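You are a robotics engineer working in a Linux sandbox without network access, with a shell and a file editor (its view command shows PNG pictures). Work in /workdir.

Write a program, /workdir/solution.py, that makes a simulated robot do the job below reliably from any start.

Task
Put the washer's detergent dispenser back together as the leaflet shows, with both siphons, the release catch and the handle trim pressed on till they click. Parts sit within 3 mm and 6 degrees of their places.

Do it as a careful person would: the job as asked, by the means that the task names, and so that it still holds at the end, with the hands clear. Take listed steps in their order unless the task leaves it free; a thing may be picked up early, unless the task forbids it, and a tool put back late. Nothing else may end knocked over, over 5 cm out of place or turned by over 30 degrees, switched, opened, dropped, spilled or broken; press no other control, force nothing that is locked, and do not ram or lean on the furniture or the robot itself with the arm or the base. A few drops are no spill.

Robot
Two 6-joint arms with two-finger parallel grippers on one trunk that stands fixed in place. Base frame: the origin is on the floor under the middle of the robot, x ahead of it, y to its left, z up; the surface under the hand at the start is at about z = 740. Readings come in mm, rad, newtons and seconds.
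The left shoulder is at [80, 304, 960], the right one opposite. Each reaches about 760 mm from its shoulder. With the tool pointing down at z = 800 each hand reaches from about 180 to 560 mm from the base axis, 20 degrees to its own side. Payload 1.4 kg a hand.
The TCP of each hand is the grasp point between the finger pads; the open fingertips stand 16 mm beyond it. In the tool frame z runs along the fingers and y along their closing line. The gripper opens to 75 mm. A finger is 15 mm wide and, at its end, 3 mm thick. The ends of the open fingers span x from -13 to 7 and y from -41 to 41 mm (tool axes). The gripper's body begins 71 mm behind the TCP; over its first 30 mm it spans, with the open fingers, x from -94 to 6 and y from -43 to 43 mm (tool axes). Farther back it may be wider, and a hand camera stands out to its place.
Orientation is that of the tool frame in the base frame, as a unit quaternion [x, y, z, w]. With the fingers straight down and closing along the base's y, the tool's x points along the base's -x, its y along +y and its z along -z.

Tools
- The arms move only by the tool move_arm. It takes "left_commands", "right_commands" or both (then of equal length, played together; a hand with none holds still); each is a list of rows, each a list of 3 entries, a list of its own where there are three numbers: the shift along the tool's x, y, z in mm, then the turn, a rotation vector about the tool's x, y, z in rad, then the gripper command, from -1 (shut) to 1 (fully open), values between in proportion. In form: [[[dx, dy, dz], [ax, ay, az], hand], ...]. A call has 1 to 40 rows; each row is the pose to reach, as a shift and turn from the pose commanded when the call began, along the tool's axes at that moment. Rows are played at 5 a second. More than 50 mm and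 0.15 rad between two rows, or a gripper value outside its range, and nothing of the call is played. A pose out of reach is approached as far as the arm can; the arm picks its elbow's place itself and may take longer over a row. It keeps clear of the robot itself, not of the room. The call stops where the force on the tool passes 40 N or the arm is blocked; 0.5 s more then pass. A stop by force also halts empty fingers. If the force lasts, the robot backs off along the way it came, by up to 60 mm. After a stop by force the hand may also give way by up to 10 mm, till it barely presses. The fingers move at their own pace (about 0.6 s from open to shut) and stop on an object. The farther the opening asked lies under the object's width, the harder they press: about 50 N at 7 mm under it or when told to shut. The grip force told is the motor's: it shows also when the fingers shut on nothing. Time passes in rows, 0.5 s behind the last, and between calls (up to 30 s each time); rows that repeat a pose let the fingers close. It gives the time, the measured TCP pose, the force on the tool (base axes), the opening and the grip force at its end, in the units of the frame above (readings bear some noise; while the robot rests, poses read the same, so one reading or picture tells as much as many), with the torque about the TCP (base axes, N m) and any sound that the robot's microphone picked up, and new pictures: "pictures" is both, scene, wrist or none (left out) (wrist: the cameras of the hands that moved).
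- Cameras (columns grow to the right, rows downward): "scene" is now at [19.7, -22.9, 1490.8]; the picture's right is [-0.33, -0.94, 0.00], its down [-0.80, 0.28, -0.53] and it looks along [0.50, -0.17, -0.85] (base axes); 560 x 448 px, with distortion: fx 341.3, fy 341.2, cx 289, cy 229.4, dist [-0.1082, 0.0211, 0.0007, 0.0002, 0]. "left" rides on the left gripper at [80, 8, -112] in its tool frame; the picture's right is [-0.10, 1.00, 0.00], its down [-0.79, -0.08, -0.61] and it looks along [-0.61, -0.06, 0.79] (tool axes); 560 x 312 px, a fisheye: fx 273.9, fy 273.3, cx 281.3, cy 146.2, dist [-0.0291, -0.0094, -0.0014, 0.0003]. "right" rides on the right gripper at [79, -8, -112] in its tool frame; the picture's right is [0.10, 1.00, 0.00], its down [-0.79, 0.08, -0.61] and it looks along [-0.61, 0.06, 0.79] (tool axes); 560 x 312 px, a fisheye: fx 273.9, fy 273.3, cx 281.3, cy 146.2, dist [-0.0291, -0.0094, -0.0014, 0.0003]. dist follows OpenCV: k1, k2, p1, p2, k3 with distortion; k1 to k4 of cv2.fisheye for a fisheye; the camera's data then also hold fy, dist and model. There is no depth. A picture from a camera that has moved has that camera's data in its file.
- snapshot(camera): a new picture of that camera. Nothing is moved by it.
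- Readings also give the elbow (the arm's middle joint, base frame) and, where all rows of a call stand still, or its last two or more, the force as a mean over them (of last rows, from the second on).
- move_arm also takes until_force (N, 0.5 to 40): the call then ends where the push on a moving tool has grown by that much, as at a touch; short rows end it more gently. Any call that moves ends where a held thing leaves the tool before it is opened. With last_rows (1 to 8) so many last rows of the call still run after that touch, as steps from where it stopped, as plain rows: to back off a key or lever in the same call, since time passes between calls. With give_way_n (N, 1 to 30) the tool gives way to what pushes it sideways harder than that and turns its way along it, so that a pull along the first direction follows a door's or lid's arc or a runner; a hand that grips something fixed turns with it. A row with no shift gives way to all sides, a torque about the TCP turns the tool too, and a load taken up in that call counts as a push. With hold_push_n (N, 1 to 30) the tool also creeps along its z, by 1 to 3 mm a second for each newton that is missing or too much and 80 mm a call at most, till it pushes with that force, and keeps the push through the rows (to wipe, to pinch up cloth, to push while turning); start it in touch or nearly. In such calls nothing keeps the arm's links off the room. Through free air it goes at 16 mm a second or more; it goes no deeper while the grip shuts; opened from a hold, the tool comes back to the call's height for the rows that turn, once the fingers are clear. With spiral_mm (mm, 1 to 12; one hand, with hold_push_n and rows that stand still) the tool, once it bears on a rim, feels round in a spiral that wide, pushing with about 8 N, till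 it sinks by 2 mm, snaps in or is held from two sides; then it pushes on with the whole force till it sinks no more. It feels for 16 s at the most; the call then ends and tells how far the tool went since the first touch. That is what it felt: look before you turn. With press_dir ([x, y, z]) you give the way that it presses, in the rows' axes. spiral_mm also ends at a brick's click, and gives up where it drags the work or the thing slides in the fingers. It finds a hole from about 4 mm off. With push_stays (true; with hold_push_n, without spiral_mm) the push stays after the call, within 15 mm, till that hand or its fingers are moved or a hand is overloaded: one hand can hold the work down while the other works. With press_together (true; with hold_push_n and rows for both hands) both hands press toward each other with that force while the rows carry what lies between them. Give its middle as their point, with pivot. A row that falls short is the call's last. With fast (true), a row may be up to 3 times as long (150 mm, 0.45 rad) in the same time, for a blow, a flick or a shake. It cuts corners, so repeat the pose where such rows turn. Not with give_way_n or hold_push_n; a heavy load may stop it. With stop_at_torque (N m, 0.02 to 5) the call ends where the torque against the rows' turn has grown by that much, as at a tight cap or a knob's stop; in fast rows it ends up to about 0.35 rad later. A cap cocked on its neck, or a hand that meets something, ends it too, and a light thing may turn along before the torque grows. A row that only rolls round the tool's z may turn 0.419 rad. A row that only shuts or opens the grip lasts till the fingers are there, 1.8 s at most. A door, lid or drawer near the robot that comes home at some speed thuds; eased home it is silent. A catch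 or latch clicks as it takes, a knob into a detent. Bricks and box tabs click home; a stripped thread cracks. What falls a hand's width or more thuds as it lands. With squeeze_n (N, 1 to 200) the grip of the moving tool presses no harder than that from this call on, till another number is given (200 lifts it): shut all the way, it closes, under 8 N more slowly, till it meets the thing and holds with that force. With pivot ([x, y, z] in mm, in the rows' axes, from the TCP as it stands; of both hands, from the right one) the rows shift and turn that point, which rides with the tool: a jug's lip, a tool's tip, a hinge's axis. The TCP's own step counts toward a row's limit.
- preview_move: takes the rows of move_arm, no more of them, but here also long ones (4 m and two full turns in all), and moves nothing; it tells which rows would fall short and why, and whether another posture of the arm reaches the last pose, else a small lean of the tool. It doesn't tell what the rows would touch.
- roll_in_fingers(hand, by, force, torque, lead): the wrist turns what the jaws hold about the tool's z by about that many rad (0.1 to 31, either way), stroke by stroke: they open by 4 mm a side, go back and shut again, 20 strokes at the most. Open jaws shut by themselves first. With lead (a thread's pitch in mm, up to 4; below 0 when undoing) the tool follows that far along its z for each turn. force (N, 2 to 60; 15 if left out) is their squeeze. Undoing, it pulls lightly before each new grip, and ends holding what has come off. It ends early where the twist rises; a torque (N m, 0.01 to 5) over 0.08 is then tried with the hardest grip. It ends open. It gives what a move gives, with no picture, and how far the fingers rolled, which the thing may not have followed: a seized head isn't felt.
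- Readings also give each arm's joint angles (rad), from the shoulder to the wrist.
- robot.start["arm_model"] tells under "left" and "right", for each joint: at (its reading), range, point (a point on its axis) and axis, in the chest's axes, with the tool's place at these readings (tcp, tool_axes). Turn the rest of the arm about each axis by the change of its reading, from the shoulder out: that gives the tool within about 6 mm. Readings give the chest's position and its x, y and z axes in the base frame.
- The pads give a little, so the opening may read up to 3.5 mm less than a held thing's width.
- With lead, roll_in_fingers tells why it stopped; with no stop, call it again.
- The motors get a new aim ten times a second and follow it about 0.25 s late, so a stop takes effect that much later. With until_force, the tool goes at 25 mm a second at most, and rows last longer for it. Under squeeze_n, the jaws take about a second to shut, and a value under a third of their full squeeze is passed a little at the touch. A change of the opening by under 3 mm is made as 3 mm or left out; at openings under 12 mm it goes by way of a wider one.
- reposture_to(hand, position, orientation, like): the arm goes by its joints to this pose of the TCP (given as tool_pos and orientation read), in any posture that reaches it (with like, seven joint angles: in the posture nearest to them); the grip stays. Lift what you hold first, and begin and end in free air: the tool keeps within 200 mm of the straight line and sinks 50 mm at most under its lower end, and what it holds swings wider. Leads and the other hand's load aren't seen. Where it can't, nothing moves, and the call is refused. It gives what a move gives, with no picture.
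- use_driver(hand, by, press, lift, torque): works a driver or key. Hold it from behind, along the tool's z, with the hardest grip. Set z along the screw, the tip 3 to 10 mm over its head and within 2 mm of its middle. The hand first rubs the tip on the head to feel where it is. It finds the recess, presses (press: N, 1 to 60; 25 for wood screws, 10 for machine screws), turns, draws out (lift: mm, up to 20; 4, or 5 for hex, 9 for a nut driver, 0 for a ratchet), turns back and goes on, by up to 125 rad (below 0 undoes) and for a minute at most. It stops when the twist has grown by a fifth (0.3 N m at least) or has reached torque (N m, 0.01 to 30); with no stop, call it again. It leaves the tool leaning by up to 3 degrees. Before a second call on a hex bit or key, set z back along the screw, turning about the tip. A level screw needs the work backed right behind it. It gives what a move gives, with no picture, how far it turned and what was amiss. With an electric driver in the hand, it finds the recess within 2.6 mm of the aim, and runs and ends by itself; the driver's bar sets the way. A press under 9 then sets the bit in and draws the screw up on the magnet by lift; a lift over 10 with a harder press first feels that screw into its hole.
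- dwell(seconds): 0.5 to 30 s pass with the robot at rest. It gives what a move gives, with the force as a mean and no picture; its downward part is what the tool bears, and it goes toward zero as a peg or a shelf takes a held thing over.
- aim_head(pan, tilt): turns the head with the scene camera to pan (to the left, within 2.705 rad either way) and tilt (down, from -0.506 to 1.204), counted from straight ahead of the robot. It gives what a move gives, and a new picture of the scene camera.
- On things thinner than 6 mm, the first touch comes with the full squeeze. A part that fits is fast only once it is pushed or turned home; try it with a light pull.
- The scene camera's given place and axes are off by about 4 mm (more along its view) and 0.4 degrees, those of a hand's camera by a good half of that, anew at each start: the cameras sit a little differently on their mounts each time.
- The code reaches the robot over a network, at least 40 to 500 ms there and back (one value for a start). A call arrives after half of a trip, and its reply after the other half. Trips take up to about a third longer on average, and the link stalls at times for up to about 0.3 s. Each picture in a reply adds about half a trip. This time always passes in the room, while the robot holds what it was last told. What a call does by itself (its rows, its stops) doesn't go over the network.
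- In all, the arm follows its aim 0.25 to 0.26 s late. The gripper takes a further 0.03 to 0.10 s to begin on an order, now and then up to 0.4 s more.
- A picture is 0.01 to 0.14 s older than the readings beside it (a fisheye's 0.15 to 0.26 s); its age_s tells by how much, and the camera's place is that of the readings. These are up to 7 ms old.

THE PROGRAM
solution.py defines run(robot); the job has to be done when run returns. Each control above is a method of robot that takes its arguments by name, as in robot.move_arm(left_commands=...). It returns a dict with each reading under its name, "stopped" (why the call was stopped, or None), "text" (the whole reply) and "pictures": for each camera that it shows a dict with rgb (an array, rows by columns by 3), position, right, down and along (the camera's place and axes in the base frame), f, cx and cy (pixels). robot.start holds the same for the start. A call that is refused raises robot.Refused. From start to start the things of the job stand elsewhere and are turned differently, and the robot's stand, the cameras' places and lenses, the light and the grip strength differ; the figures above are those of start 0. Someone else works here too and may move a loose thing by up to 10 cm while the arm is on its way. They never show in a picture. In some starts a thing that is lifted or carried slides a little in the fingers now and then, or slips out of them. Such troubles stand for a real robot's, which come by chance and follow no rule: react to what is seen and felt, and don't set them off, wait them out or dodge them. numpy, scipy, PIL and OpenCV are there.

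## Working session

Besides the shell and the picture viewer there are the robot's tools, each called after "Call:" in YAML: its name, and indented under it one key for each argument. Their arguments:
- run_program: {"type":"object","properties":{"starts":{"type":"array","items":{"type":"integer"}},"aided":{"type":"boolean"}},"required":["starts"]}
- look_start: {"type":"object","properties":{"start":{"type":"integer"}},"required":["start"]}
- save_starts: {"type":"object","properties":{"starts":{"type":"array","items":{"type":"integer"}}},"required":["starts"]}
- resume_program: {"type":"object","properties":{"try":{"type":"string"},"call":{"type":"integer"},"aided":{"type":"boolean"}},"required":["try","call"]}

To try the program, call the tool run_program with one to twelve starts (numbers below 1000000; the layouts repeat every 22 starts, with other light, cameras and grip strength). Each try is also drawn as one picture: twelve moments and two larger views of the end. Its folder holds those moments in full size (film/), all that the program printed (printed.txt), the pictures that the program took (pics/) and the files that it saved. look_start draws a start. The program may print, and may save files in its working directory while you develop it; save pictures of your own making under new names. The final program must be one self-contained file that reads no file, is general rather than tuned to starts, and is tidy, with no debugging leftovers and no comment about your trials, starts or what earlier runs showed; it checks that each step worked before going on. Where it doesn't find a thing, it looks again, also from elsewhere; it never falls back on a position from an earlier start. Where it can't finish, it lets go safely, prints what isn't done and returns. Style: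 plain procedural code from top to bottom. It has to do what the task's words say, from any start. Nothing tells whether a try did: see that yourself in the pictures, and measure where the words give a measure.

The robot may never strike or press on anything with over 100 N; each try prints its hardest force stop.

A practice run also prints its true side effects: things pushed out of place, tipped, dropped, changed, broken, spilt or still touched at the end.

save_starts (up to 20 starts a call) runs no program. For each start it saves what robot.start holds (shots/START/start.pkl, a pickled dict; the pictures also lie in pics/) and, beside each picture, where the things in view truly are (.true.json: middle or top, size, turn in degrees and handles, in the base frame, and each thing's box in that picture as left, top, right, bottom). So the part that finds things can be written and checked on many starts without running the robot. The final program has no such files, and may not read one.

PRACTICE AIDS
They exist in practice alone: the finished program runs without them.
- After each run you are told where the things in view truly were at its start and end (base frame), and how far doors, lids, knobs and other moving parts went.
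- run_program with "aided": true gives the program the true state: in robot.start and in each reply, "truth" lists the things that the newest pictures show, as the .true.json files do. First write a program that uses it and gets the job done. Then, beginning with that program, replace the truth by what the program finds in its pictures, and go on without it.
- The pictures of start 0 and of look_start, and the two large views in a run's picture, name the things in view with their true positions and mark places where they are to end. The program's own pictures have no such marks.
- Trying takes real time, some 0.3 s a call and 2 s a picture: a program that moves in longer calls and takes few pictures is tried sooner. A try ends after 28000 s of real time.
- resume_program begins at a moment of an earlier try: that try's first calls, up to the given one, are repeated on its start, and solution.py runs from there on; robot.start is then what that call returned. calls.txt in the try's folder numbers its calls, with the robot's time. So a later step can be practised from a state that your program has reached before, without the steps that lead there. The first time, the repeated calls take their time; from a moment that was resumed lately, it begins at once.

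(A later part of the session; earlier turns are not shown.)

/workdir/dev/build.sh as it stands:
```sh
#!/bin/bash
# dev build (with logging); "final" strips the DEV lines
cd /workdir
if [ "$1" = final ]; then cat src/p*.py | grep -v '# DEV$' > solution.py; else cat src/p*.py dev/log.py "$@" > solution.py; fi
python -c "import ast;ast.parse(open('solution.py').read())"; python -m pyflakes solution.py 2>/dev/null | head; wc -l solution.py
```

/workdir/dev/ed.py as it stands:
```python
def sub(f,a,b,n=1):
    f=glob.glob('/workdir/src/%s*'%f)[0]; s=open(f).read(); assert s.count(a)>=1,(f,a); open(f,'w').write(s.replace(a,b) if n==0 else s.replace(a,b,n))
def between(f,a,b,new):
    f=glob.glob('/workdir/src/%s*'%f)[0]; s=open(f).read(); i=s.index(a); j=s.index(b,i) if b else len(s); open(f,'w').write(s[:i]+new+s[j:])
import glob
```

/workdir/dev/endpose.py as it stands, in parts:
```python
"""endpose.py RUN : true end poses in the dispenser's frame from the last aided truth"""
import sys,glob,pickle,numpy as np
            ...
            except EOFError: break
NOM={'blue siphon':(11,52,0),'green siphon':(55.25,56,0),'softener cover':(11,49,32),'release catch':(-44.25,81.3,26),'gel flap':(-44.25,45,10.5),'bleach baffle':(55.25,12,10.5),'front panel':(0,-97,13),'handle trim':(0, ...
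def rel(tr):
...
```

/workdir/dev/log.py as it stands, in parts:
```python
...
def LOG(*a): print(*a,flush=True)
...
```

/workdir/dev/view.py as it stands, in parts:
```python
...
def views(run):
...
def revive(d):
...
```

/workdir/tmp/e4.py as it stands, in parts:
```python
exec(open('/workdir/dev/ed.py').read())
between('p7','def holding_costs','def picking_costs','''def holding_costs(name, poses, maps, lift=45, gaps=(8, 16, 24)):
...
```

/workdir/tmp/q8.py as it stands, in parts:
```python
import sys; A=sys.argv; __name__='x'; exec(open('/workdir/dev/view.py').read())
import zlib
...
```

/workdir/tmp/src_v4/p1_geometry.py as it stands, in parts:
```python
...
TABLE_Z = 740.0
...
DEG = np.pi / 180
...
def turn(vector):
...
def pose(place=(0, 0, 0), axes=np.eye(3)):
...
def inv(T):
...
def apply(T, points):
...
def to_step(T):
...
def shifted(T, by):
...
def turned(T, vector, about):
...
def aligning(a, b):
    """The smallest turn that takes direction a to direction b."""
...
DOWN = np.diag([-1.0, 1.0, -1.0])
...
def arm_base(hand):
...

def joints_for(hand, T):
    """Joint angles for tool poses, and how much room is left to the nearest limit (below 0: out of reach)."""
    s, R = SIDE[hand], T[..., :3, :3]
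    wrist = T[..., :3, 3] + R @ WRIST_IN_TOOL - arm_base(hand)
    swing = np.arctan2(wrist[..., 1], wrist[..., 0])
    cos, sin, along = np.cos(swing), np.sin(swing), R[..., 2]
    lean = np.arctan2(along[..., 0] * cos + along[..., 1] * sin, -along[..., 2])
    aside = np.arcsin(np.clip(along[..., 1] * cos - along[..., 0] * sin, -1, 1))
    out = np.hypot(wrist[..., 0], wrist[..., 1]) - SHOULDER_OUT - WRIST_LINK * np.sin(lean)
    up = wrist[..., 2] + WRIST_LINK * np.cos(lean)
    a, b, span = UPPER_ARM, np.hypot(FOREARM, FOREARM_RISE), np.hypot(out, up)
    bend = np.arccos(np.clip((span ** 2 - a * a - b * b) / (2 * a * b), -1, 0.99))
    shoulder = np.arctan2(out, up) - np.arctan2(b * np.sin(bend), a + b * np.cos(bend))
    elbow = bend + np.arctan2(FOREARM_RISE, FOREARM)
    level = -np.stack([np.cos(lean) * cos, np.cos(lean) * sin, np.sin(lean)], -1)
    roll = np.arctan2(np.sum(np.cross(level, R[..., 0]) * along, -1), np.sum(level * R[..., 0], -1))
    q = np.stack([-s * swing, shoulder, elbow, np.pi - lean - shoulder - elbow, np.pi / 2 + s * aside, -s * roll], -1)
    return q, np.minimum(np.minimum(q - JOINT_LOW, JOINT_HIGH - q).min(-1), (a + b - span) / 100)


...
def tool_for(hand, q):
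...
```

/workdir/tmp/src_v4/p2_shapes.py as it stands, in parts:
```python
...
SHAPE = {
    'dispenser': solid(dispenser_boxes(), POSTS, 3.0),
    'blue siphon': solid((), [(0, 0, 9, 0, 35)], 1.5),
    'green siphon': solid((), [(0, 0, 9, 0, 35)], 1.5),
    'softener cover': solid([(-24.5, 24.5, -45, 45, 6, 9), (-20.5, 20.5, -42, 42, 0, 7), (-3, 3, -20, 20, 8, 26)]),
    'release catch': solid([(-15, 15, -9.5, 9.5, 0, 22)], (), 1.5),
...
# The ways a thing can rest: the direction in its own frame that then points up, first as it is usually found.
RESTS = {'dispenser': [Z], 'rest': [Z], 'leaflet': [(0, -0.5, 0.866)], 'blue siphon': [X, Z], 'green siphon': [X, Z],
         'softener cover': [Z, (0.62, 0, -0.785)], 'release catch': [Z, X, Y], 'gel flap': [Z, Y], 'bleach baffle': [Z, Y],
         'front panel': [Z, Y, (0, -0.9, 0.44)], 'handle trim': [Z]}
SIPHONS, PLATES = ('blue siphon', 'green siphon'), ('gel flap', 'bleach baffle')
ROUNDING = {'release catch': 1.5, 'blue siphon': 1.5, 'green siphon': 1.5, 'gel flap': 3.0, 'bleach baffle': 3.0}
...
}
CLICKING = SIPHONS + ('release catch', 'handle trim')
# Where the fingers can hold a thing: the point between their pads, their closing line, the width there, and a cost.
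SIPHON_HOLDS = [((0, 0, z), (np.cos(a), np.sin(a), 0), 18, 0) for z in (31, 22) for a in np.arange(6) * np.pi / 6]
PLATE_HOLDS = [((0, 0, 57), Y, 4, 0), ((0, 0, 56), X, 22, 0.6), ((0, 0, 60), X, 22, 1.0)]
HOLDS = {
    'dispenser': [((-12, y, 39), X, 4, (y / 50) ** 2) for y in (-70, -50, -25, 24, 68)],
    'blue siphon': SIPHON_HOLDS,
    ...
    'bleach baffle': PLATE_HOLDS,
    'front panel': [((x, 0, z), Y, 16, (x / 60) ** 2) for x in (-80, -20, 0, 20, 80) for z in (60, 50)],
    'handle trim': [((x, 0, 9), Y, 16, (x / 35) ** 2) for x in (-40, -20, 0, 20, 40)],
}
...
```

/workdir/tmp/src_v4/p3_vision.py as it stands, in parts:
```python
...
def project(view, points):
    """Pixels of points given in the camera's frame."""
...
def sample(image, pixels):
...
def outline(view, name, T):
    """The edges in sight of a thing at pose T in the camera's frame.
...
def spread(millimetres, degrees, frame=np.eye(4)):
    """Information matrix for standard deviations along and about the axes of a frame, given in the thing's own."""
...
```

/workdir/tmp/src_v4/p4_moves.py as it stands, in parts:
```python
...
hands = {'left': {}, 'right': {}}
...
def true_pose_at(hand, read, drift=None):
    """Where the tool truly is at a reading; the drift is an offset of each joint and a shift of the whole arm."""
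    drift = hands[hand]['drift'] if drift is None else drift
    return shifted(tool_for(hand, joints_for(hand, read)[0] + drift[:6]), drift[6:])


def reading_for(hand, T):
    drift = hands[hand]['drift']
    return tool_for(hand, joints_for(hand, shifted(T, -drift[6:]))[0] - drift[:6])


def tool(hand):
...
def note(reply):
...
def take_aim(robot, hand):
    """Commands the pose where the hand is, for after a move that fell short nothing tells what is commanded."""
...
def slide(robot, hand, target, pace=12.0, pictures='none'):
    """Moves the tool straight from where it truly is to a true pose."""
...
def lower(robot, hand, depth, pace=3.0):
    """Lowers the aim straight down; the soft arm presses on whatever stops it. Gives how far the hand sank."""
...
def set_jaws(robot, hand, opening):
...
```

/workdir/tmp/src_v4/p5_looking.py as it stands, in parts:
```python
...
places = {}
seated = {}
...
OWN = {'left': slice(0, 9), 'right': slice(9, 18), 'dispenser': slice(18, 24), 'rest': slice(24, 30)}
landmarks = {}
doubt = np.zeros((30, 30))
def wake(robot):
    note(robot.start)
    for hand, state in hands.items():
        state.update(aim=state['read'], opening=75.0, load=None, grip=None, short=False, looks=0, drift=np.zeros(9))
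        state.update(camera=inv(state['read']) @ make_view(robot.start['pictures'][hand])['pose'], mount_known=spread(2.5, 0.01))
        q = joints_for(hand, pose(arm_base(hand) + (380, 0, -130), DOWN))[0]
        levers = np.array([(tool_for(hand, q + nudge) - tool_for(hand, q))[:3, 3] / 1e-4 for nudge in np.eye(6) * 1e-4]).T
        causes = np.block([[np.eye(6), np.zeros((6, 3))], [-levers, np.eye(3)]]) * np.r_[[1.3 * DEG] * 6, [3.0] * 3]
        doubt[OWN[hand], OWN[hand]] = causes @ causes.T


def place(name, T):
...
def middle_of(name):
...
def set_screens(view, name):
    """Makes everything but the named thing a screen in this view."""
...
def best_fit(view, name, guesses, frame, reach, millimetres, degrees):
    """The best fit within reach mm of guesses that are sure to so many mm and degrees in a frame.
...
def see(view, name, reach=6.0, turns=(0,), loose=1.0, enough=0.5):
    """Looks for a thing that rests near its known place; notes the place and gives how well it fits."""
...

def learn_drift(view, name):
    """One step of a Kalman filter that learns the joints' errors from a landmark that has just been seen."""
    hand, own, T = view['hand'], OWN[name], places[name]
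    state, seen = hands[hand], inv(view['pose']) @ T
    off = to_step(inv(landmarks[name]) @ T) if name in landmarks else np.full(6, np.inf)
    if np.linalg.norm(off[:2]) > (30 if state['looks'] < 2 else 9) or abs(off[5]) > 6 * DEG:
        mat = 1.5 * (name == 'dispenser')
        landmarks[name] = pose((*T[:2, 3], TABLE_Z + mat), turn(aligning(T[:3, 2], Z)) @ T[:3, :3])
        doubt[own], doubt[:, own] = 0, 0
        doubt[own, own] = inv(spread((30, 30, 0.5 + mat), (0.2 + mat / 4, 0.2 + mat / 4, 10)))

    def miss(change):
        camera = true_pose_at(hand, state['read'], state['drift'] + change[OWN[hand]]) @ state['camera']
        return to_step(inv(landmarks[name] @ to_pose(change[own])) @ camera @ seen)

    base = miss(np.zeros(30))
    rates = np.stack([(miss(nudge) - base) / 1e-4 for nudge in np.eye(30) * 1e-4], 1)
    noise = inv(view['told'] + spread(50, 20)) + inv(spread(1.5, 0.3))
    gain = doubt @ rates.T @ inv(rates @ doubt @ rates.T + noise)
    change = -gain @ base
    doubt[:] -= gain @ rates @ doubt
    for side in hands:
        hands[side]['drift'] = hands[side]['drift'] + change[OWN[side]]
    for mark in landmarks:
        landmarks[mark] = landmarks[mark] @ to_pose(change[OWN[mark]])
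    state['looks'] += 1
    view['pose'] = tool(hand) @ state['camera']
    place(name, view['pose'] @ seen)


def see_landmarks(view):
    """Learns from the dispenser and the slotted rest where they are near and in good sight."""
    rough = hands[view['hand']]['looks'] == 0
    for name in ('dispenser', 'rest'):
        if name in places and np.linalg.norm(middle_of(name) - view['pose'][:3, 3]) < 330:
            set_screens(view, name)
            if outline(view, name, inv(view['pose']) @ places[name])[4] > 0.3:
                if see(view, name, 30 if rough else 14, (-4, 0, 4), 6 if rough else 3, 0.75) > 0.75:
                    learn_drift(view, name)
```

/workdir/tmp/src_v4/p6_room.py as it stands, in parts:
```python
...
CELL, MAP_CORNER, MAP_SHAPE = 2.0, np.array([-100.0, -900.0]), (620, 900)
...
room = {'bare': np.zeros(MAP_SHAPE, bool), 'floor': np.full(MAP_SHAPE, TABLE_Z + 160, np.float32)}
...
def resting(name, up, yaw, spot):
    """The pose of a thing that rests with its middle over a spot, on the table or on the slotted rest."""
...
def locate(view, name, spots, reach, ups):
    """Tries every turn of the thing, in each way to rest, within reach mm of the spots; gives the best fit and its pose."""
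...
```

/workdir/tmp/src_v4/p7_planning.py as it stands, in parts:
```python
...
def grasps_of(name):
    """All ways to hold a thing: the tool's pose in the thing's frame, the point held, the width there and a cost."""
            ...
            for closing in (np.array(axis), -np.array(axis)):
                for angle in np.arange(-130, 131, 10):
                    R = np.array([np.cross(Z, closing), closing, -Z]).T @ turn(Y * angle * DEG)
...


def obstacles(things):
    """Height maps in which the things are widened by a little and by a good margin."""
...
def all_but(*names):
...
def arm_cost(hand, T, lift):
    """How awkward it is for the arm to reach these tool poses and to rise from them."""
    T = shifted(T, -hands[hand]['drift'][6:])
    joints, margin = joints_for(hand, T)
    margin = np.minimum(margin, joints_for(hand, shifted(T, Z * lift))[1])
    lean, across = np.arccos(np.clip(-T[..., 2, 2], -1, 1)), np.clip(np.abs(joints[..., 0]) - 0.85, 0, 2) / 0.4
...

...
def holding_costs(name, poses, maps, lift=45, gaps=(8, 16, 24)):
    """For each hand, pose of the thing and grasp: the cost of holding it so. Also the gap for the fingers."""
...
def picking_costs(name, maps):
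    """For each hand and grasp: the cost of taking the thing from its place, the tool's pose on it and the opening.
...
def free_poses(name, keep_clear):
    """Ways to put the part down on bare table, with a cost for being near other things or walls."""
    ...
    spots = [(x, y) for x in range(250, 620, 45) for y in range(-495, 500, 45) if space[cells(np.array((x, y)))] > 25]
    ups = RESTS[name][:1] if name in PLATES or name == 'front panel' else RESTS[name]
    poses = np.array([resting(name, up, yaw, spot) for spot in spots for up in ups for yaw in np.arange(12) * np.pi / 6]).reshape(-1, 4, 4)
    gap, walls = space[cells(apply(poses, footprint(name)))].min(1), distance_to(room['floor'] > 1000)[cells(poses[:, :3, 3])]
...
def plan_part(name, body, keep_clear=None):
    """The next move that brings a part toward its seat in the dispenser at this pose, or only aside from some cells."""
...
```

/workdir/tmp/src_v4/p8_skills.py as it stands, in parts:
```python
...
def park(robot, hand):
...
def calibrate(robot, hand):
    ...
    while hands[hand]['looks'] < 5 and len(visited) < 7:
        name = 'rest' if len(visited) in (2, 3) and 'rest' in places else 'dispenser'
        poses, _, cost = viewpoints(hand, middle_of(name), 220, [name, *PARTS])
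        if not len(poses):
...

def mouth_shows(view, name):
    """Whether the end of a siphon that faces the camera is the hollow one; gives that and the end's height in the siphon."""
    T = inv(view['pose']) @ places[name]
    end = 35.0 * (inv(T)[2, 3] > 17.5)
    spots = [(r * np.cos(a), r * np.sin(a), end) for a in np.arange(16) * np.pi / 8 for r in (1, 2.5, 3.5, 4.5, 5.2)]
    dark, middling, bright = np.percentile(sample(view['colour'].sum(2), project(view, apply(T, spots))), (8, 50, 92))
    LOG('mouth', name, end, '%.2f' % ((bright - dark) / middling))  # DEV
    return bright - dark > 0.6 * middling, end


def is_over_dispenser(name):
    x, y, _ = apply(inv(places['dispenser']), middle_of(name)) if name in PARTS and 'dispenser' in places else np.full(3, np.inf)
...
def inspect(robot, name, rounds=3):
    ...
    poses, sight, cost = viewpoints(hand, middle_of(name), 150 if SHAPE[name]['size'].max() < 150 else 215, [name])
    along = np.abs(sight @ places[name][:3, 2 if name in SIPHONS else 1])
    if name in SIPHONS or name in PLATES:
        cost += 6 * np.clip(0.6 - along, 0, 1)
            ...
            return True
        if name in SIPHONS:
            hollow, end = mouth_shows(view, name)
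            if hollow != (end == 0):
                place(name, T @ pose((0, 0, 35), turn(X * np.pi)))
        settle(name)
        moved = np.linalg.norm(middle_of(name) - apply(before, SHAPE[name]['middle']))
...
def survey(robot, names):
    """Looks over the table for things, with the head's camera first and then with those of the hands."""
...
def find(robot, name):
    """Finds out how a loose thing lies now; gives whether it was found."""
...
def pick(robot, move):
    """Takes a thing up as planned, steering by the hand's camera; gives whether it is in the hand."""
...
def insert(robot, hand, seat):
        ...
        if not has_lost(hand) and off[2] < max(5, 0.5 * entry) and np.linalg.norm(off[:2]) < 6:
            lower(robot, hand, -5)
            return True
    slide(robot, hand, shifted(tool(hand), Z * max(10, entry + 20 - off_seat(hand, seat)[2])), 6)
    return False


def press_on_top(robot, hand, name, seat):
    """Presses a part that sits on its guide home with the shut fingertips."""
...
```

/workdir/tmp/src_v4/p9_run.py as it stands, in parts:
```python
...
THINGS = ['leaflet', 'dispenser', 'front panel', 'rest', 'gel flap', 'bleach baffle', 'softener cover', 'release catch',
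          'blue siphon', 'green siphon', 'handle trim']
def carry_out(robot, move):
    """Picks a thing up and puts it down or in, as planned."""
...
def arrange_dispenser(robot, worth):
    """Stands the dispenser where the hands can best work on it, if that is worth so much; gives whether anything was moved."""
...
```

```bash
cd /workdir && python - <<'E'
exec(open('dev/ed.py').read())
sub('p1','''def joints_for(hand, T):
    """Joint angles for tool poses, and how much room is left to the nearest limit (below 0: out of reach)."""''','''def joints_for(hand, T, errors=0):
    """Joint angles for tool poses, less their errors, and the room left to the nearest limit (below 0: out of reach)."""''')
sub('p1','np.pi / 2 + s * aside, -s * roll], -1)\n','np.pi / 2 + s * aside, -s * roll], -1) - errors\n')
sub('p4','joints_for(hand, shifted(T, -drift[6:]))[0] - drift[:6])','joints_for(hand, shifted(T, -drift[6:]), drift[:6])[0])')
sub('p7','''    T = shifted(T, -hands[hand]['drift'][6:])
    joints, margin = joints_for(hand, T)
    margin = np.minimum(margin, joints_for(hand, shifted(T, Z * lift))[1])''','''    drift = hands[hand]['drift']
    joints, margin = joints_for(hand, shifted(T, -drift[6:]), drift[:6])
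    margin = np.minimum(margin, joints_for(hand, shifted(T, Z * lift - drift[6:]), drift[:6])[1])''')
sub('p5','np.r_[[1.3 * DEG] * 6, [3.0] * 3]','np.repeat((1.3 * DEG, 2.5 * DEG, 3.0), 3)')
between('p5','def learn_drift','    def miss(change)','''def learn_drift(view, name, expected):
    """One step of a Kalman filter that learns the joints' errors from a landmark that has just been seen."""
    hand, own, T = view['hand'], OWN[name], places[name]
    state, seen = hands[hand], inv(view['pose']) @ T
    off = to_step(inv(landmarks.get(name, expected)) @ T)
    if name not in landmarks or (state['looks'] > 2 and (np.linalg.norm(off[:2]) > 9 or abs(off[5]) > 6 * DEG)):
        mat = 1.5 * (name == 'dispenser')
        landmarks[name] = pose((*expected[:2, 3], TABLE_Z + mat), turn(aligning(expected[:3, 2], Z)) @ expected[:3, :3])
        doubt[own], doubt[:, own] = 0, 0
        doubt[own, own] = inv(spread((15, 15, 0.5 + mat), (0.2 + mat / 4, 0.2 + mat / 4, 5)))

''')
between('p5','def see_landmarks',None,'''def see_landmarks(view):
    """Learns from the dispenser and the slotted rest where they are near and in good sight.

    As long as little is known of the arm's errors, its camera may point some degrees off in any way.
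    """
    eye = view['pose'][:3, 3]
    for name in ('dispenser', 'rest'):
        if name in places and np.linalg.norm(middle_of(name) - eye) < 340:
            expected = places[name]
            set_screens(view, name)
            if outline(view, name, inv(view['pose']) @ expected)[4] > 0.3:
                if hands[view['hand']]['looks'] < 3:
                    guesses = [turned(expected, (np.array(k) - 3) * 4 * DEG, eye) for k in np.ndindex(7, 7, 7)]
                    place(name, best_fit(view, name, guesses, pose(middle_of(name)), 22, 12, 3)[0])
                if see(view, name, 14, (-4, 0, 4), 3, 0.75) > 0.75:
                    learn_drift(view, name, expected)
                else:
                    place(name, expected)


''')
sub('p8',"""        name = 'rest' if len(visited) in (2, 3) and 'rest' in places else 'dispenser'
""","""        rest_is_near = 'rest' in places and np.linalg.norm(middle_of('rest') - arm_base(hand)) < 720
        name = 'rest' if len(visited) in (2, 3) and rest_is_near else 'dispenser'
""")
E
cat > tmp/w1.py <<'E'
import sys,time,zlib; A=sys.argv; __name__='x'; exec(open('/workdir/dev/view.py').read())
V=views('028_start234')
v=revive(V[15]); doubt[:]=V[15]['doubt']; landmarks.update(V[15]['landmarks']); hand='right'
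q = joints_for(hand, pose(arm_base(hand) + (380, 0, -130), DOWN))[0]
levers = np.array([(tool_for(hand, q + nudge) - tool_for(hand, q))[:3, 3] / 1e-4 for nudge in np.eye(6) * 1e-4]).T
causes = np.block([[np.eye(6), np.zeros((6, 3))], [-levers, np.eye(3)]]) * np.repeat((1.3 * DEG, 2.5 * DEG, 3.0), 3)
doubt[OWN[hand], OWN[hand]] = causes @ causes.T
keep=dict(drift=np.zeros(9),looks=0); P=dict(places)
for i in (15,16,19,20,21,22,30,31):
    v=revive(V[i]); hands[hand].update(keep); v['pose']=tool(hand)@hands[hand]['camera']; places.update(P); t=time.time()
    see_landmarks(v); keep={k:hands[hand][k] for k in keep}; P=dict(places)
    print(i,keep['looks'],keep['drift'][:6]/DEG,keep['drift'][6:],middle_of('dispenser'),'%.1fs'%(time.time()-t))
    if i>=22:
        f,T=locate(v,'blue siphon',[np.array([552,-9,749.])],25,[X]); print(f,apply(T,SHAPE['blue siphon']['middle']),[t['centre'] for t in V[i]['truth'] if t['name']=='blue siphon'])
E
python tmp/w1.py
grep -n "inspect handle trim\|inspect release catch" runs/028_start231/printed.txt runs/028_start223/printed.txt | cut -c1-140
```

```text
15 1 [ 0.17 -1.94 -1.28 -4.71  0.33  0.2 ] [-31.64  -1.77 -12.03] [458.08 242.28 770.66] 3.5s
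16 2 [-0.13 -1.81 -1.32 -4.78  0.19 -1.02] [-32.25   0.55 -12.22] [460.   243.89 769.07] 3.5s
19 3 [ 0.38 -1.25 -0.82 -5.94  0.79  0.4 ] [-32.64  -2.53  -5.46] [460.58 243.46 766.58] 3.5s
20 4 [ 0.14 -1.1  -1.18 -5.83  0.68 -0.09] [-34.11  -1.5   -6.17] [458.25 245.81 767.39] 0.1s
21 4 [ 0.14 -1.1  -1.18 -5.83  0.68 -0.09] [-34.11  -1.5   -6.17] [458.25 245.81 767.39] 0.7s
22 4 [ 0.14 -1.1  -1.18 -5.83  0.68 -0.09] [-34.11  -1.5   -6.17] [458.25 245.81 767.39] 0.0s
0.99873984 [552.24 -11.52 749.12] [[549.0, -13.0, 749.0]]
30 4 [ 0.14 -1.1  -1.18 -5.83  0.68 -0.09] [-34.11  -1.5   -6.17] [458.25 245.81 767.39] 0.0s
0.9181393 [554.08 -11.11 749.39] [[549.0, -13.0, 749.0]]
31 5 [ 0.14 -0.98 -1.17 -5.96  0.67 -0.51] [-34.41  -1.29  -5.42] [461.77 243.55 768.66] 0.6s
0.88334364 [554.5  -10.87 749.37] [[549.0, -13.0, 749.0]]
runs/028_start231/printed.txt:19:#5 inspect release catch right 1.00 [411.1  -8.7 750.5] [ 0. -0.  1.]
runs/028_start231/printed.txt:170:inspect release catch right 0.99 [ 430.8 -406.9  750.9] [-0.  0.  1.]
runs/028_start231/printed.txt:180:#110 inspect release catch right 0.73 [ 389.9 -211.6  749.5] [0. 1. 0.]
runs/028_start231/printed.txt:181:#111 inspect release catch right 0.97 [ 388.6 -211.   749.3] [-0.  1.  0.]
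runs/028_start231/printed.txt:192:#119 inspect release catch right 0.98 [ 384.9 -224.6  750.9] [-0. -0.  1.]
runs/028_start231/printed.txt:275:inspect handle trim right 0.91 [ 568.1 -203.5  746.9] [ 0. -0.  1.]
runs/028_start231/printed.txt:276:#172 inspect handle trim right 0.88 [ 566.4 -207.1  747.3] [-0.  0.  1.]
runs/028_start223/printed.txt:139:inspect release catch right 0.97 [ 388.2 -267.9  751. ] [ 0. -0.  1.]
runs/028_start223/printed.txt:214:inspect handle trim right 1.00 [ 702.2 -232.4  746.9] [ 0. -0.  1.]
runs/028_start223/printed.txt:229:#138 inspect handle trim right 0.83 [ 337.7 -447.8  747. ] [-0. -0.  1.]
```

```bash
cd /workdir && python tmp/mv.py 330 5 '028_231:5,110,111,119:catch%!' '028_231:172,173,176,178:trim!' '028_223:138,141:trim!'
```

```text
(no output)
```

View /workdir/tmp/v.png

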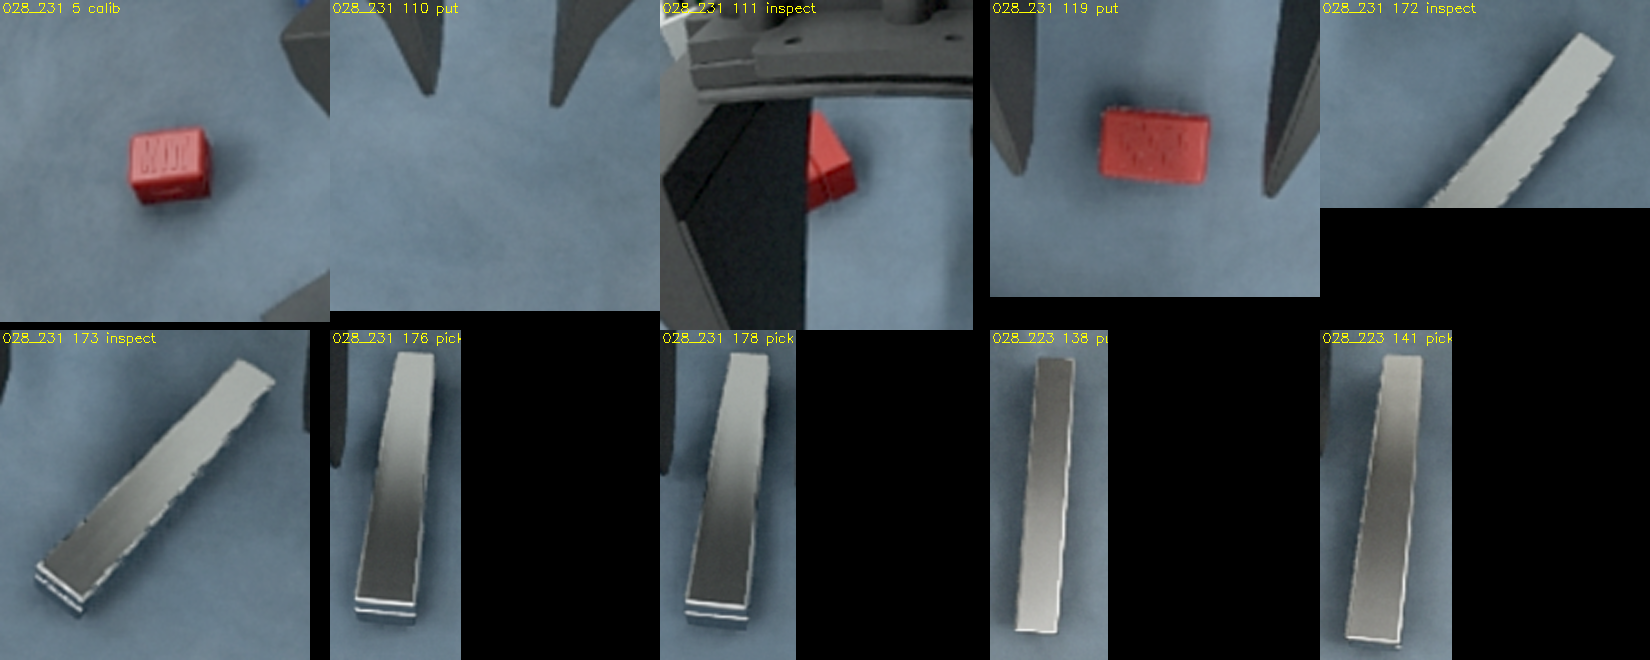

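```bash
cd /workdir && python - <<'E'
exec(open('dev/ed.py').read())
between('p2',"RESTS = {","SIPHONS, PLATES","""RESTS = {'dispenser': [Z], 'rest': [Z], 'leaflet': [(0, -0.5, 0.866)], 'blue siphon': [X, Z, -Z], 'green siphon': [X, Z, -Z],
         'softener cover': [Z, (0.62, 0, -0.785)], 'release catch': [Z, X, Y, -X, -Y, -Z], 'gel flap': [Z, Y], 'bleach baffle': [Z, Y],
         'front panel': [Z, Y, -Y, (0, -0.9, 0.44)], 'handle trim': [Z]}
""")
sub('p2',"""    'front panel': [((x, 0, z), Y, 16, (x / 60) ** 2) for x in (-80, -20, 0, 20, 80) for z in (60, 50)],
""","""    'front panel': [((x, 0, z), Y, 16, (x / 60) ** 2) for x in (-80, -20, 0, 20, 80) for z in (60, 50)] + HOOK_AND_PEG_HOLDS,
""")
sub('p2',"HOLDS = {\n    'dispenser'","HOOK_AND_PEG_HOLDS = [((x, 18, 53), X, 8, 5) for x in (-55, 55)] + [((x, 0, 72), X, 5, 7) for x in (-35, 35)]\nHOLDS = {\n    'dispenser'")
sub('p7',"""    ups = RESTS[name][:1] if name in PLATES or name == 'front panel' else RESTS[name]
""","""    ups = [up for up in RESTS[name] if up[2] > places[name][2, 2] - 0.3]
""")
between('p8','def mouth_shows','def is_over_dispenser','''def mouth_shows(view, name):
    """Whether the end of a part that faces the camera is the one with the hole; gives that and whether it was taken to be."""
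    T, height = inv(view['pose']) @ places[name], SHAPE[name]['size'][2]
    end = height * (inv(T)[2, 3] > height / 2)
    spots = [(r * np.cos(a), r * np.sin(a), end) for a in np.arange(16) * np.pi / 8 for r in (1, 2.5, 3.5, 4.5, 5.2)]
    dark, middling, bright = np.percentile(sample(view['colour'].sum(2), project(view, apply(T, spots))), (8, 50, 92))
    LOG('mouth', name, end, '%.2f' % ((bright - dark) / middling))  # DEV
    return bright - dark > 0.6 * middling, end == 0


''')
sub('p8',"""    along = np.abs(sight @ places[name][:3, 2 if name in SIPHONS else 1])
    if name in SIPHONS or name in PLATES:""","""    along = np.abs(sight @ places[name][:3, 2 if name in HOLLOW else 1])
    if name in HOLLOW or name in PLATES:""")
sub('p8',"""        if name in SIPHONS:
            hollow, end = mouth_shows(view, name)
            if hollow != (end == 0):
                place(name, T @ pose((0, 0, 35), turn(X * np.pi)))
""","""        if name in HOLLOW:
            hollow, expected = mouth_shows(view, name)
            if hollow != expected:
                place(name, T @ pose(Z * SHAPE[name]['size'][2], turn(X * np.pi)))
""")
sub('p2',"CLICKING = SIPHONS + ('release catch', 'handle trim')","HOLLOW = SIPHONS + ('release catch',)\nCLICKING = HOLLOW + ('handle trim',)")
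sub('p8',"""            lower(robot, hand, -5)
            return True
""","""            lower(robot, hand, -5)
            twist = to_step(inv(places['dispenser'] @ seat) @ places[name])[5]
            if name == 'release catch' and abs(twist) > 1.5 * DEG:
                LOG('  untwist', twist / DEG)  # DEV
                slide(robot, hand, turned(tool(hand), -Z * twist, middle_of(name)))
            return True
""")
E
cat > dev/drop.py <<'E'

# ---- dev only: open the fingers in mid-carry
DROP={'armed':False}; RNG=np.random.default_rng(int(time.time()*1000)%100000)
_play=play
def play(robot,hand,path,pictures='none'):
    st=hands[hand]
    if DROP['armed'] and st['load'] and len(path)>11:
        DROP['armed']=False; path=path[:40]
        k=int(RNG.integers(4,len(path)-5)); part=path[:k+3]
        steps=[to_step(inv(st['aim'])@T) for T in part]
        rows=[[s[:3].tolist(),s[3:].tolist(),-1.0 if i<k else float(min(1,(st['width']+12)/37.5-1))] for i,s in enumerate(steps)]
        r=note(robot.move_arm(**{hand+'_commands':rows},pictures='none')); st['aim']=part[-1]
        T=true_pose_at(hand,path[k])@st['held']
        LOG('FORCED DROP',st['load'],'row %d/%d'%(k,len(path)),'height %.0f'%(apply(T,SHAPE[st['load']]['corners'])[:,2].min()-740),T[:3,3],T[2,:3],r.get('heard'))
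        take_aim(robot,hand); set_jaws(robot,hand,0); st['short']=True
        return dict(r,pictures={})
    return _play(robot,hand,path,pictures)
def TRUE(name):
    return [(t['centre'],t['yaw'],t['tilt']) for t in TRUTH if t['name']==name]
E
cat > dev/x7.py <<'E'

def run(robot):
    wake(robot); survey(robot,THINGS); arrange_dispenser(robot,0)
    bad=set()
    for name in ['blue siphon','release catch','handle trim','softener cover','front panel','gel flap','release catch','front panel','handle trim','bleach baffle','release catch']:
        if name in bad: continue
        DROP['armed']=True; res='LOOPED'; n=0
        for k in range(8):
            if not find(robot,name): res='NOTFOUND'; break
            LOG('STATE',name,middle_of(name),places[name][2,:3],'true',TRUE(name))
            move=plan_part(name,places['dispenser'])
            if move is None: res='NOMOVE'; break
            if move['home'] and not DROP['armed']: res='READY'; break
            n+=not DROP['armed']
            carry_out(robot,move)
        LOG('RESULT',name,res,n,places[name][2,:3] if name in places else None,TRUE(name),'t=%.0f'%NOW[0])
        DROP['armed']=False
        if res!='READY': bad.add(name)
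        if name in seated: bad.add(name)
        if NOW[0]>2300: break
    for hand in hands: park(robot,hand)
    LOG('t=%.0f' % NOW[0], '\n' + '.' * 2500)
E
dev/build.sh dev/drop.py dev/x7.py
cat > tmp/w2.py <<'E'
import sys,time,zlib; A=sys.argv; __name__='x'; exec(open('/workdir/dev/view.py').read())
V=views('028_start223'); d=V[100]; v=revive(d); room.update(pickle.loads(zlib.decompress(d['room'])))
for h in hands: hands[h]['load']=None
g=grasps_of('front panel'); print(len(g['cost']),[(w,(g['width']==w).sum()) for w in(5,8,16)])
for name in ('front panel','release catch','gel flap','blue siphon'):
  keep=places[name]
  for up in RESTS[name]:
    for yaw in (0.3,1.7,3.5):
        places[name]=resting(name,up,yaw,(400,-250)); t=time.time(); print(np.round(up,1),yaw,end=' '); plan_part(name,places['dispenser'])
  places[name]=keep
E
timeout 550 python tmp/w2.py | cut -c1-170
```

```text
1937 solution.py
1456 [(5, np.int64(32)), (8, np.int64(130)), (16, np.int64(1294))]
[0. 0. 1.] 0.3 plan front panel 1.6 right w16+24 lean 0->0 skew 0 roll -8->88 m 0.74 0.52 to [ 379. -447.] up [0. 0. 1.] yaw -30 gap 24
[0. 0. 1.] 1.7 plan front panel 0.4 right w16+24 lean 0->0 skew 0 roll 83->29 m 0.60 0.35 to SEAT up [ 0. -0.  1.] yaw -70 gap 9
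[0. 0. 1.] 3.5 plan front panel 0.4 right w16+24 lean 0->0 skew 0 roll -9->29 m 0.73 0.35 to SEAT up [ 0. -0.  1.] yaw -70 gap 9
[0. 1. 0.] 0.3 plan front panel 8.2 right w8+24 lean -29->60 skew 0 roll 60->0 m 0.51 0.62 to [ 526. -360.] up [0. 0. 1.] yaw 180 gap 24
[0. 1. 0.] 1.7 plan front panel 14.5 right w8+24 lean 0->0 skew 0 roll -6->58 m 0.79 0.92 to [ 385. -369.] up [0. 1. 0.] yaw 179 gap 24
[0. 1. 0.] 3.5 plan front panel 9.1 right w8+21 lean 49->-40 skew 9 roll 91->68 m 0.46 0.58 to [ 478. -489.] up [0. 0. 1.] yaw -120 gap 24
[-0. -1. -0.] 0.3 plan front panel inf NO MOVE
[-0. -1. -0.] 1.7 plan front panel 10.5 right w5+24 lean 49->-40 skew 0 roll 7->-60 m 0.16 0.56 to [ 388. -489.] up [0. 0. 1.] yaw -120 gap 24
[-0. -1. -0.] 3.5 plan front panel inf NO MOVE
[ 0.  -0.9  0.4] 0.3 plan front panel 9.5 right w5+24 lean 33->-30 skew 0 roll 99->-85 m 0.33 0.57 to [ 430. -398.] up [0. 0. 1.] yaw -90 gap 24
[ 0.  -0.9  0.4] 1.7 plan front panel 9.5 right w5+24 lean 33->-30 skew 0 roll 7->-65 m 0.47 0.52 to [ 433. -489.] up [0. 0. 1.] yaw -120 gap 24
[ 0.  -0.9  0.4] 3.5 plan front panel 9.7 right w5+24 lean -43->20 skew 0 roll 39->96 m 0.34 0.37 to [ 433. -489.] up [0. 0. 1.] yaw -120 gap 24
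[0. 0. 1.] 0.3 plan release catch 1.3 right w30+24 lean 0->0 skew 0 roll -91->91 m 0.46 0.46 to SEAT up [ 0. -0.  1.] yaw -70 gap 9
[0. 0. 1.] 1.7 plan release catch 1.3 right w30+24 lean 0->0 skew 0 roll 0->91 m 0.87 0.46 to SEAT up [-0.  0.  1.] yaw 109 gap 9
[0. 0. 1.] 3.5 plan release catch 1.3 right w30+24 lean 0->0 skew 0 roll 70->91 m 0.82 0.46 to SEAT up [ 0. -0.  1.] yaw -70 gap 9
[1. 0. 0.] 0.3 plan release catch 4.7 right w19+24 lean 49->-39 skew 0 roll -8->56 m 0.28 0.78 to [ 295. -270.] up [0. 0. 1.] yaw 0 gap 24
[1. 0. 0.] 1.7 plan release catch 5.7 right w19+21 lean 49->-39 skew 9 roll -103->56 m 0.26 0.78 to [ 295. -270.] up [0. 0. 1.] yaw 0 gap 24
[1. 0. 0.] 3.5 plan release catch 5.9 right w19+24 lean 0->0 skew 0 roll -10->-99 m 0.87 0.32 to [ 385. -416.] up [1. 0. 0.] yaw 0 gap 24
[0. 1. 0.] 0.3 plan release catch 6.1 right w30+24 lean 0->0 skew 0 roll -92->0 m 0.44 0.81 to [ 395. -501.] up [0. 1. 0.] yaw 59 gap 24
[0. 1. 0.] 1.7 plan release catch 6.1 right w30+24 lean 0->0 skew 0 roll 0->99 m 0.88 0.33 to [ 481. -395.] up [0. 1. 0.] yaw 149 gap 24
[0. 1. 0.] 3.5 plan release catch 6.1 right w30+24 lean 0->0 skew 0 roll 71->0 m 0.81 0.81 to [ 395. -501.] up [0. 1. 0.] yaw 59 gap 24
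[-1. -0. -0.] 0.3 plan release catch 5.9 right w19+24 lean 0->0 skew 0 roll -7->-91 m 0.87 0.46 to [ 475. -371.] up [-1.  0.  0.] yaw 180 gap 24
[-1. -0. -0.] 1.7 plan release catch 5.9 right w19+24 lean 0->0 skew 0 roll 84->-25 m 0.58 0.70 to [ 441. -495.] up [-1.  0.  0.] yaw -90 gap 24
[-1. -0. -0.] 3.5 plan release catch 4.7 right w19+24 lean 49->-40 skew 0 roll -11->-99 m 0.29 0.32 to [ 520. -270.] up [0. 0. 1.] yaw 30 gap 24
[-0. -1. -0.] 0.3 plan release catch 6.1 right w30+24 lean 0->0 skew 0 roll 75->0 m 0.75 0.81 to [ 395. -500.] up [ 0. -1.  0.] yaw 60 gap 24
[-0. -1. -0.] 1.7 plan release catch 4.8 right w30+24 lean 49->-40 skew 0 roll 0->88 m 0.27 0.52 to [ 520. -405.] up [0. 0. 1.] yaw 59 gap 24
[-0. -1. -0.] 3.5 plan release catch 6.1 right w30+24 lean 0->0 skew 0 roll -95->0 m 0.39 0.81 to [ 395. -500.] up [ 0. -1.  0.] yaw 60 gap 24
[-0. -0. -1.] 0.3 plan release catch inf NO MOVE
[-0. -0. -1.] 1.7 plan release catch inf NO MOVE
[-0. -0. -1.] 3.5 plan release catch inf NO MOVE
[0. 0. 1.] 0.3 plan gel flap 0.1 right w4+24 lean 0->0 skew 0 roll -7->11 m 0.76 0.45 to SEAT up [-0.  0.  1.] yaw 109 gap 9
[0. 0. 1.] 1.7 plan gel flap 0.1 right w4+24 lean 0->0 skew 0 roll 83->11 m 0.60 0.45 to SEAT up [ 0. -0.  1.] yaw -70 gap 9
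[0. 0. 1.] 3.5 plan gel flap 0.1 right w4+24 lean 0->0 skew 0 roll -10->11 m 0.76 0.45 to SEAT up [ 0. -0.  1.] yaw -70 gap 9
[0. 1. 0.] 0.3 plan gel flap 6.1 right w22+16 lean -29->60 skew 0 roll 55->24 m 0.65 0.44 to [ 385. -495.] up [0. 0. 1.] yaw 120 gap 24
[0. 1. 0.] 1.7 plan gel flap 7.2 right w22+16 lean -19->70 skew 0 roll 0->26 m 0.24 0.53 to [ 430. -450.] up [0. 0. 1.] yaw 120 gap 24
[0. 1. 0.] 3.5 plan gel flap inf NO MOVE
[1. 0. 0.] 0.3 plan blue siphon 6.4 right w18+24 lean 49->-39 skew 0 roll -8->78 m 0.25 0.68 to [ 430. -405.] up [0. 0. 1.] yaw -30 gap 24
[1. 0. 0.] 1.7 plan blue siphon 7.1 right w18+24 lean 20->20 skew 0 roll 93->-25 m 0.42 0.36 to [295. 162.] up [1. 0. 0.] yaw 0 gap 24
[1. 0. 0.] 3.5 plan blue siphon 7.1 right w18+24 lean 20->20 skew 0 roll -11->-25 m 0.85 0.36 to [295. 162.] up [1. 0. 0.] yaw 0 gap 24
[0. 0. 1.] 0.3 plan blue siphon 3.4 right w18+24 lean 10->10 skew 0 roll -8->30 m 1.06 0.37 to [295. 135.] up [0. 0. 1.] yaw 120 gap 24
[0. 0. 1.] 1.7 plan blue siphon 3.1 right w18+24 lean 0->0 skew 0 roll 83->86 m 0.60 0.38 to [295. 135.] up [0. 0. 1.] yaw -120 gap 24
[0. 0. 1.] 3.5 plan blue siphon 3.1 right w18+24 lean 0->0 skew 0 roll -10->86 m 0.84 0.38 to [295. 135.] up [0. 0. 1.] yaw -120 gap 24
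[-0. -0. -1.] 0.3 plan blue siphon inf NO MOVE
[-0. -0. -1.] 1.7 plan blue siphon inf NO MOVE
[-0. -0. -1.] 3.5 plan blue siphon inf NO MOVE
```

```bash
cd /workdir && python - <<'E'
exec(open('dev/ed.py').read())
sub('p2',"[((x, 0, 72), X, 5, 7) for x in (-35, 35)]","[((x, 0, z), X, 5, 7) for x in (-35, 35) for z in (72, 74.5)]")
sub('p2',"PLATE_HOLDS = [((0, 0, 57), Y, 4, 0), ((0, 0, 56), X, 22, 0.6), ((0, 0, 60), X, 22, 1.0)]","PLATE_HOLDS = [((0, 0, 57), Y, 4, 0), ((0, 0, 56), X, 22, 0.6), ((0, 0, 60), X, 22, 1.0), ((0, 1.3, 55), X, 22, 1.0)]")
sub('p7',"for angle in np.arange(-130, 131, 10):","for angle in np.arange(-180, 180, 10) if name in HOLLOW else np.arange(-130, 131, 10):")
E
cat > tmp/w2.py <<'E'
import sys,time,zlib; A=sys.argv; __name__='x'; exec(open('/workdir/dev/view.py').read())
V=views('028_start223'); d=V[100]; v=revive(d); room.update(pickle.loads(zlib.decompress(d['room'])))
for h in hands: hands[h]['load']=None
for name,ups in (('front panel',[-Y]),('release catch',[-Z]),('gel flap',[Y]),('green siphon',[-Z,X])):
  keep=places[name]; seated.pop(name,None)
  for up in ups:
    for yaw in (0.3,1.7,3.5,5):
        places[name]=resting(name,up,yaw,(400,-250)); t=time.time(); print(np.round(up,1),yaw,'pick %.1f'%picking_costs(name,obstacles(all_but(name)))[0].min(),end=' '); plan_part(name,places['dispenser']); print('    %.1fs'%(time.time()-t),end='')
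  places[name]=keep
E
timeout 550 python tmp/w2.py | cut -c1-170
```

```text
[-0. -1. -0.] 0.3 pick 3.8 plan front panel 10.5 right w5+24 lean 29->-60 skew 0 roll 98->-92 m 0.35 0.44 to [ 430. -488.] up [0. 0. 1.] yaw -90 gap 24
    5.8s[-0. -1. -0.] 1.7 pick 3.8 plan front panel 10.1 right w5+24 lean 39->-50 skew 0 roll 7->-53 m 0.31 0.45 to [ 388. -489.] up [0. 0. 1.] yaw -120 gap 24
    5.1s[-0. -1. -0.] 3.5 pick 3.5 plan front panel 10.3 right w5+24 lean -29->60 skew 0 roll 53->47 m 0.44 0.63 to [ 472. -399.] up [0. 0. 1.] yaw -60 gap 24
    5.2s[-0. -1. -0.] 5 pick 3.5 plan front panel 17.8 right w5+24 lean 0->26 skew 0 roll -1->101 m 0.77 0.30 to [ 493. -419.] up [ 0. -1.  0.] yaw -120 gap 24
    5.2s[-0. -0. -1.] 0.3 pick 0.0 plan release catch inf NO MOVE
    3.5s[-0. -0. -1.] 1.7 pick 0.0 plan release catch inf NO MOVE
    3.5s[-0. -0. -1.] 3.5 pick 0.0 plan release catch inf NO MOVE
    3.6s[-0. -0. -1.] 5 pick 0.0 plan release catch inf NO MOVE
    3.5s[0. 1. 0.] 0.3 pick 0.6 plan gel flap 6.1 right w22+16 lean -29->60 skew 0 roll 55->85 m 0.65 0.49 to [ 475. -450.] up [0. 0. 1.] yaw 90 gap 24
    3.5s[0. 1. 0.] 1.7 pick 0.6 plan gel flap 7.2 right w22+16 lean -19->70 skew 0 roll 0->26 m 0.24 0.53 to [ 430. -450.] up [0. 0. 1.] yaw 120 gap 24
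    3.7s[0. 1. 0.] 3.5 pick 0.6 plan gel flap inf NO MOVE
    3.8s[0. 1. 0.] 5 pick 0.6 plan gel flap 5.8 right w22+16 lean 39->-50 skew 0 roll -9->-85 m 0.35 0.57 to [ 385. -450.] up [0. 0. 1.] yaw 90 gap 24
    3.6s[-0. -0. -1.] 0.3 pick 0.0 plan green siphon inf NO MOVE
    4.4s[-0. -0. -1.] 1.7 pick 0.0 plan green siphon inf NO MOVE
    4.0s[-0. -0. -1.] 3.5 pick 0.0 plan green siphon inf NO MOVE
    3.8s[-0. -0. -1.] 5 pick 0.0 plan green siphon inf NO MOVE
    3.8s[1. 0. 0.] 0.3 pick 0.0 plan green siphon 4.9 right w18+24 lean 49->-39 skew 0 roll -8->78 m 0.25 0.68 to [ 430. -405.] up [0. 0. 1.] yaw -30 gap 24
    3.4s[1. 0. 0.] 1.7 pick 0.0 plan green siphon 6.0 right w18+23 lean 49->-39 skew 14 roll -96->79 m 0.37 0.67 to [ 430. -405.] up [0. 0. 1.] yaw -30 gap 24
    3.4s[1. 0. 0.] 3.5 pick 0.0 plan green siphon 6.2 right w18+24 lean 0->0 skew 0 roll -10->95 m 0.86 0.40 to [ 529. -435.] up [1. 0. 0.] yaw 149 gap 24
    3.3s[1. 0. 0.] 5 pick 0.0 plan green siphon 6.2 right w18+24 lean 0->0 skew 0 roll 76->30 m 0.72 0.73 to [ 439. -510.] up [1. 0. 0.] yaw 30 gap 24
    3.4s
```

```bash
cd /workdir && cat > tmp/w3.py <<'E'
import sys,time,zlib; A=sys.argv; __name__='x'; exec(open('/workdir/dev/view.py').read())
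V=views('028_start223'); d=V[100]; v=revive(d); room.update(pickle.loads(zlib.decompress(d['room'])))
for h in hands: hands[h]['load']=None
for name,up in (('release catch',-Z),('gel flap',Y)):
  seated.pop(name,None); places[name]=resting(name,up,3.5,(400,-250)); print(places[name])
  maps=obstacles(all_but(name)); pick=picking_costs(name,maps)[0]; poses,extra=free_poses(name,np.zeros(MAP_SHAPE,bool)); put,gap=holding_costs(name,poses,maps)
  g=grasps_of(name); ang=np.degrees(np.arccos(np.clip(-g['tool'][:,2,2],-1,1))).round()
  print('pick',np.unique(ang[np.isfinite(pick).any(0)]))
  for u in RESTS[name]:
    k=poses[:,2,:3]@u>0.99; print(u,k.sum(),np.unique(ang[np.isfinite(put[:,k]).any((0,1))]),np.isfinite(pick[:,None]+put[:,k]).sum())
E
timeout 550 python tmp/w3.py | cut -c1-200
```

```text
[[   0.94    0.35    0.    399.97]
 [   0.35   -0.94    0.   -250.01]
 [   0.      0.     -1.    762.05]
 [   0.      0.      0.      1.  ]]
pick [130. 140. 150. 160. 170. 180.]
[0. 0. 1.] 84 [ 0. 10. 20. 30. 40. 50.] 0
[1. 0. 0.] 115 [ 40.  50.  60.  70.  80.  90. 100. 110. 120. 130. 140.] 0
[0. 1. 0.] 91 [ 40.  50.  60.  70.  80.  90. 100. 110. 120. 130. 140.] 0
[-1. -0. -0.] 105 [ 40.  50.  60.  70.  80.  90. 100. 110. 120. 130. 140.] 0
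[-0. -1. -0.] 99 [ 40.  50.  60.  70.  80.  90. 100. 110. 120. 130. 140.] 0
[-0. -0. -1.] 106 [130. 140. 150. 160. 170. 180.] 2121
[[  -0.94    0.     -0.35  411.4 ]
 [  -0.35    0.      0.94 -280.43]
 [   0.      1.      0.    742.  ]
 [   0.      0.      0.      1.  ]]
pick [ 80.  90. 100. 110.]
[0. 0. 1.] 319 [ 0. 10. 20. 30. 40. 50. 60. 70.] 0
[0. 1. 0.] 281 [90.] 72
```

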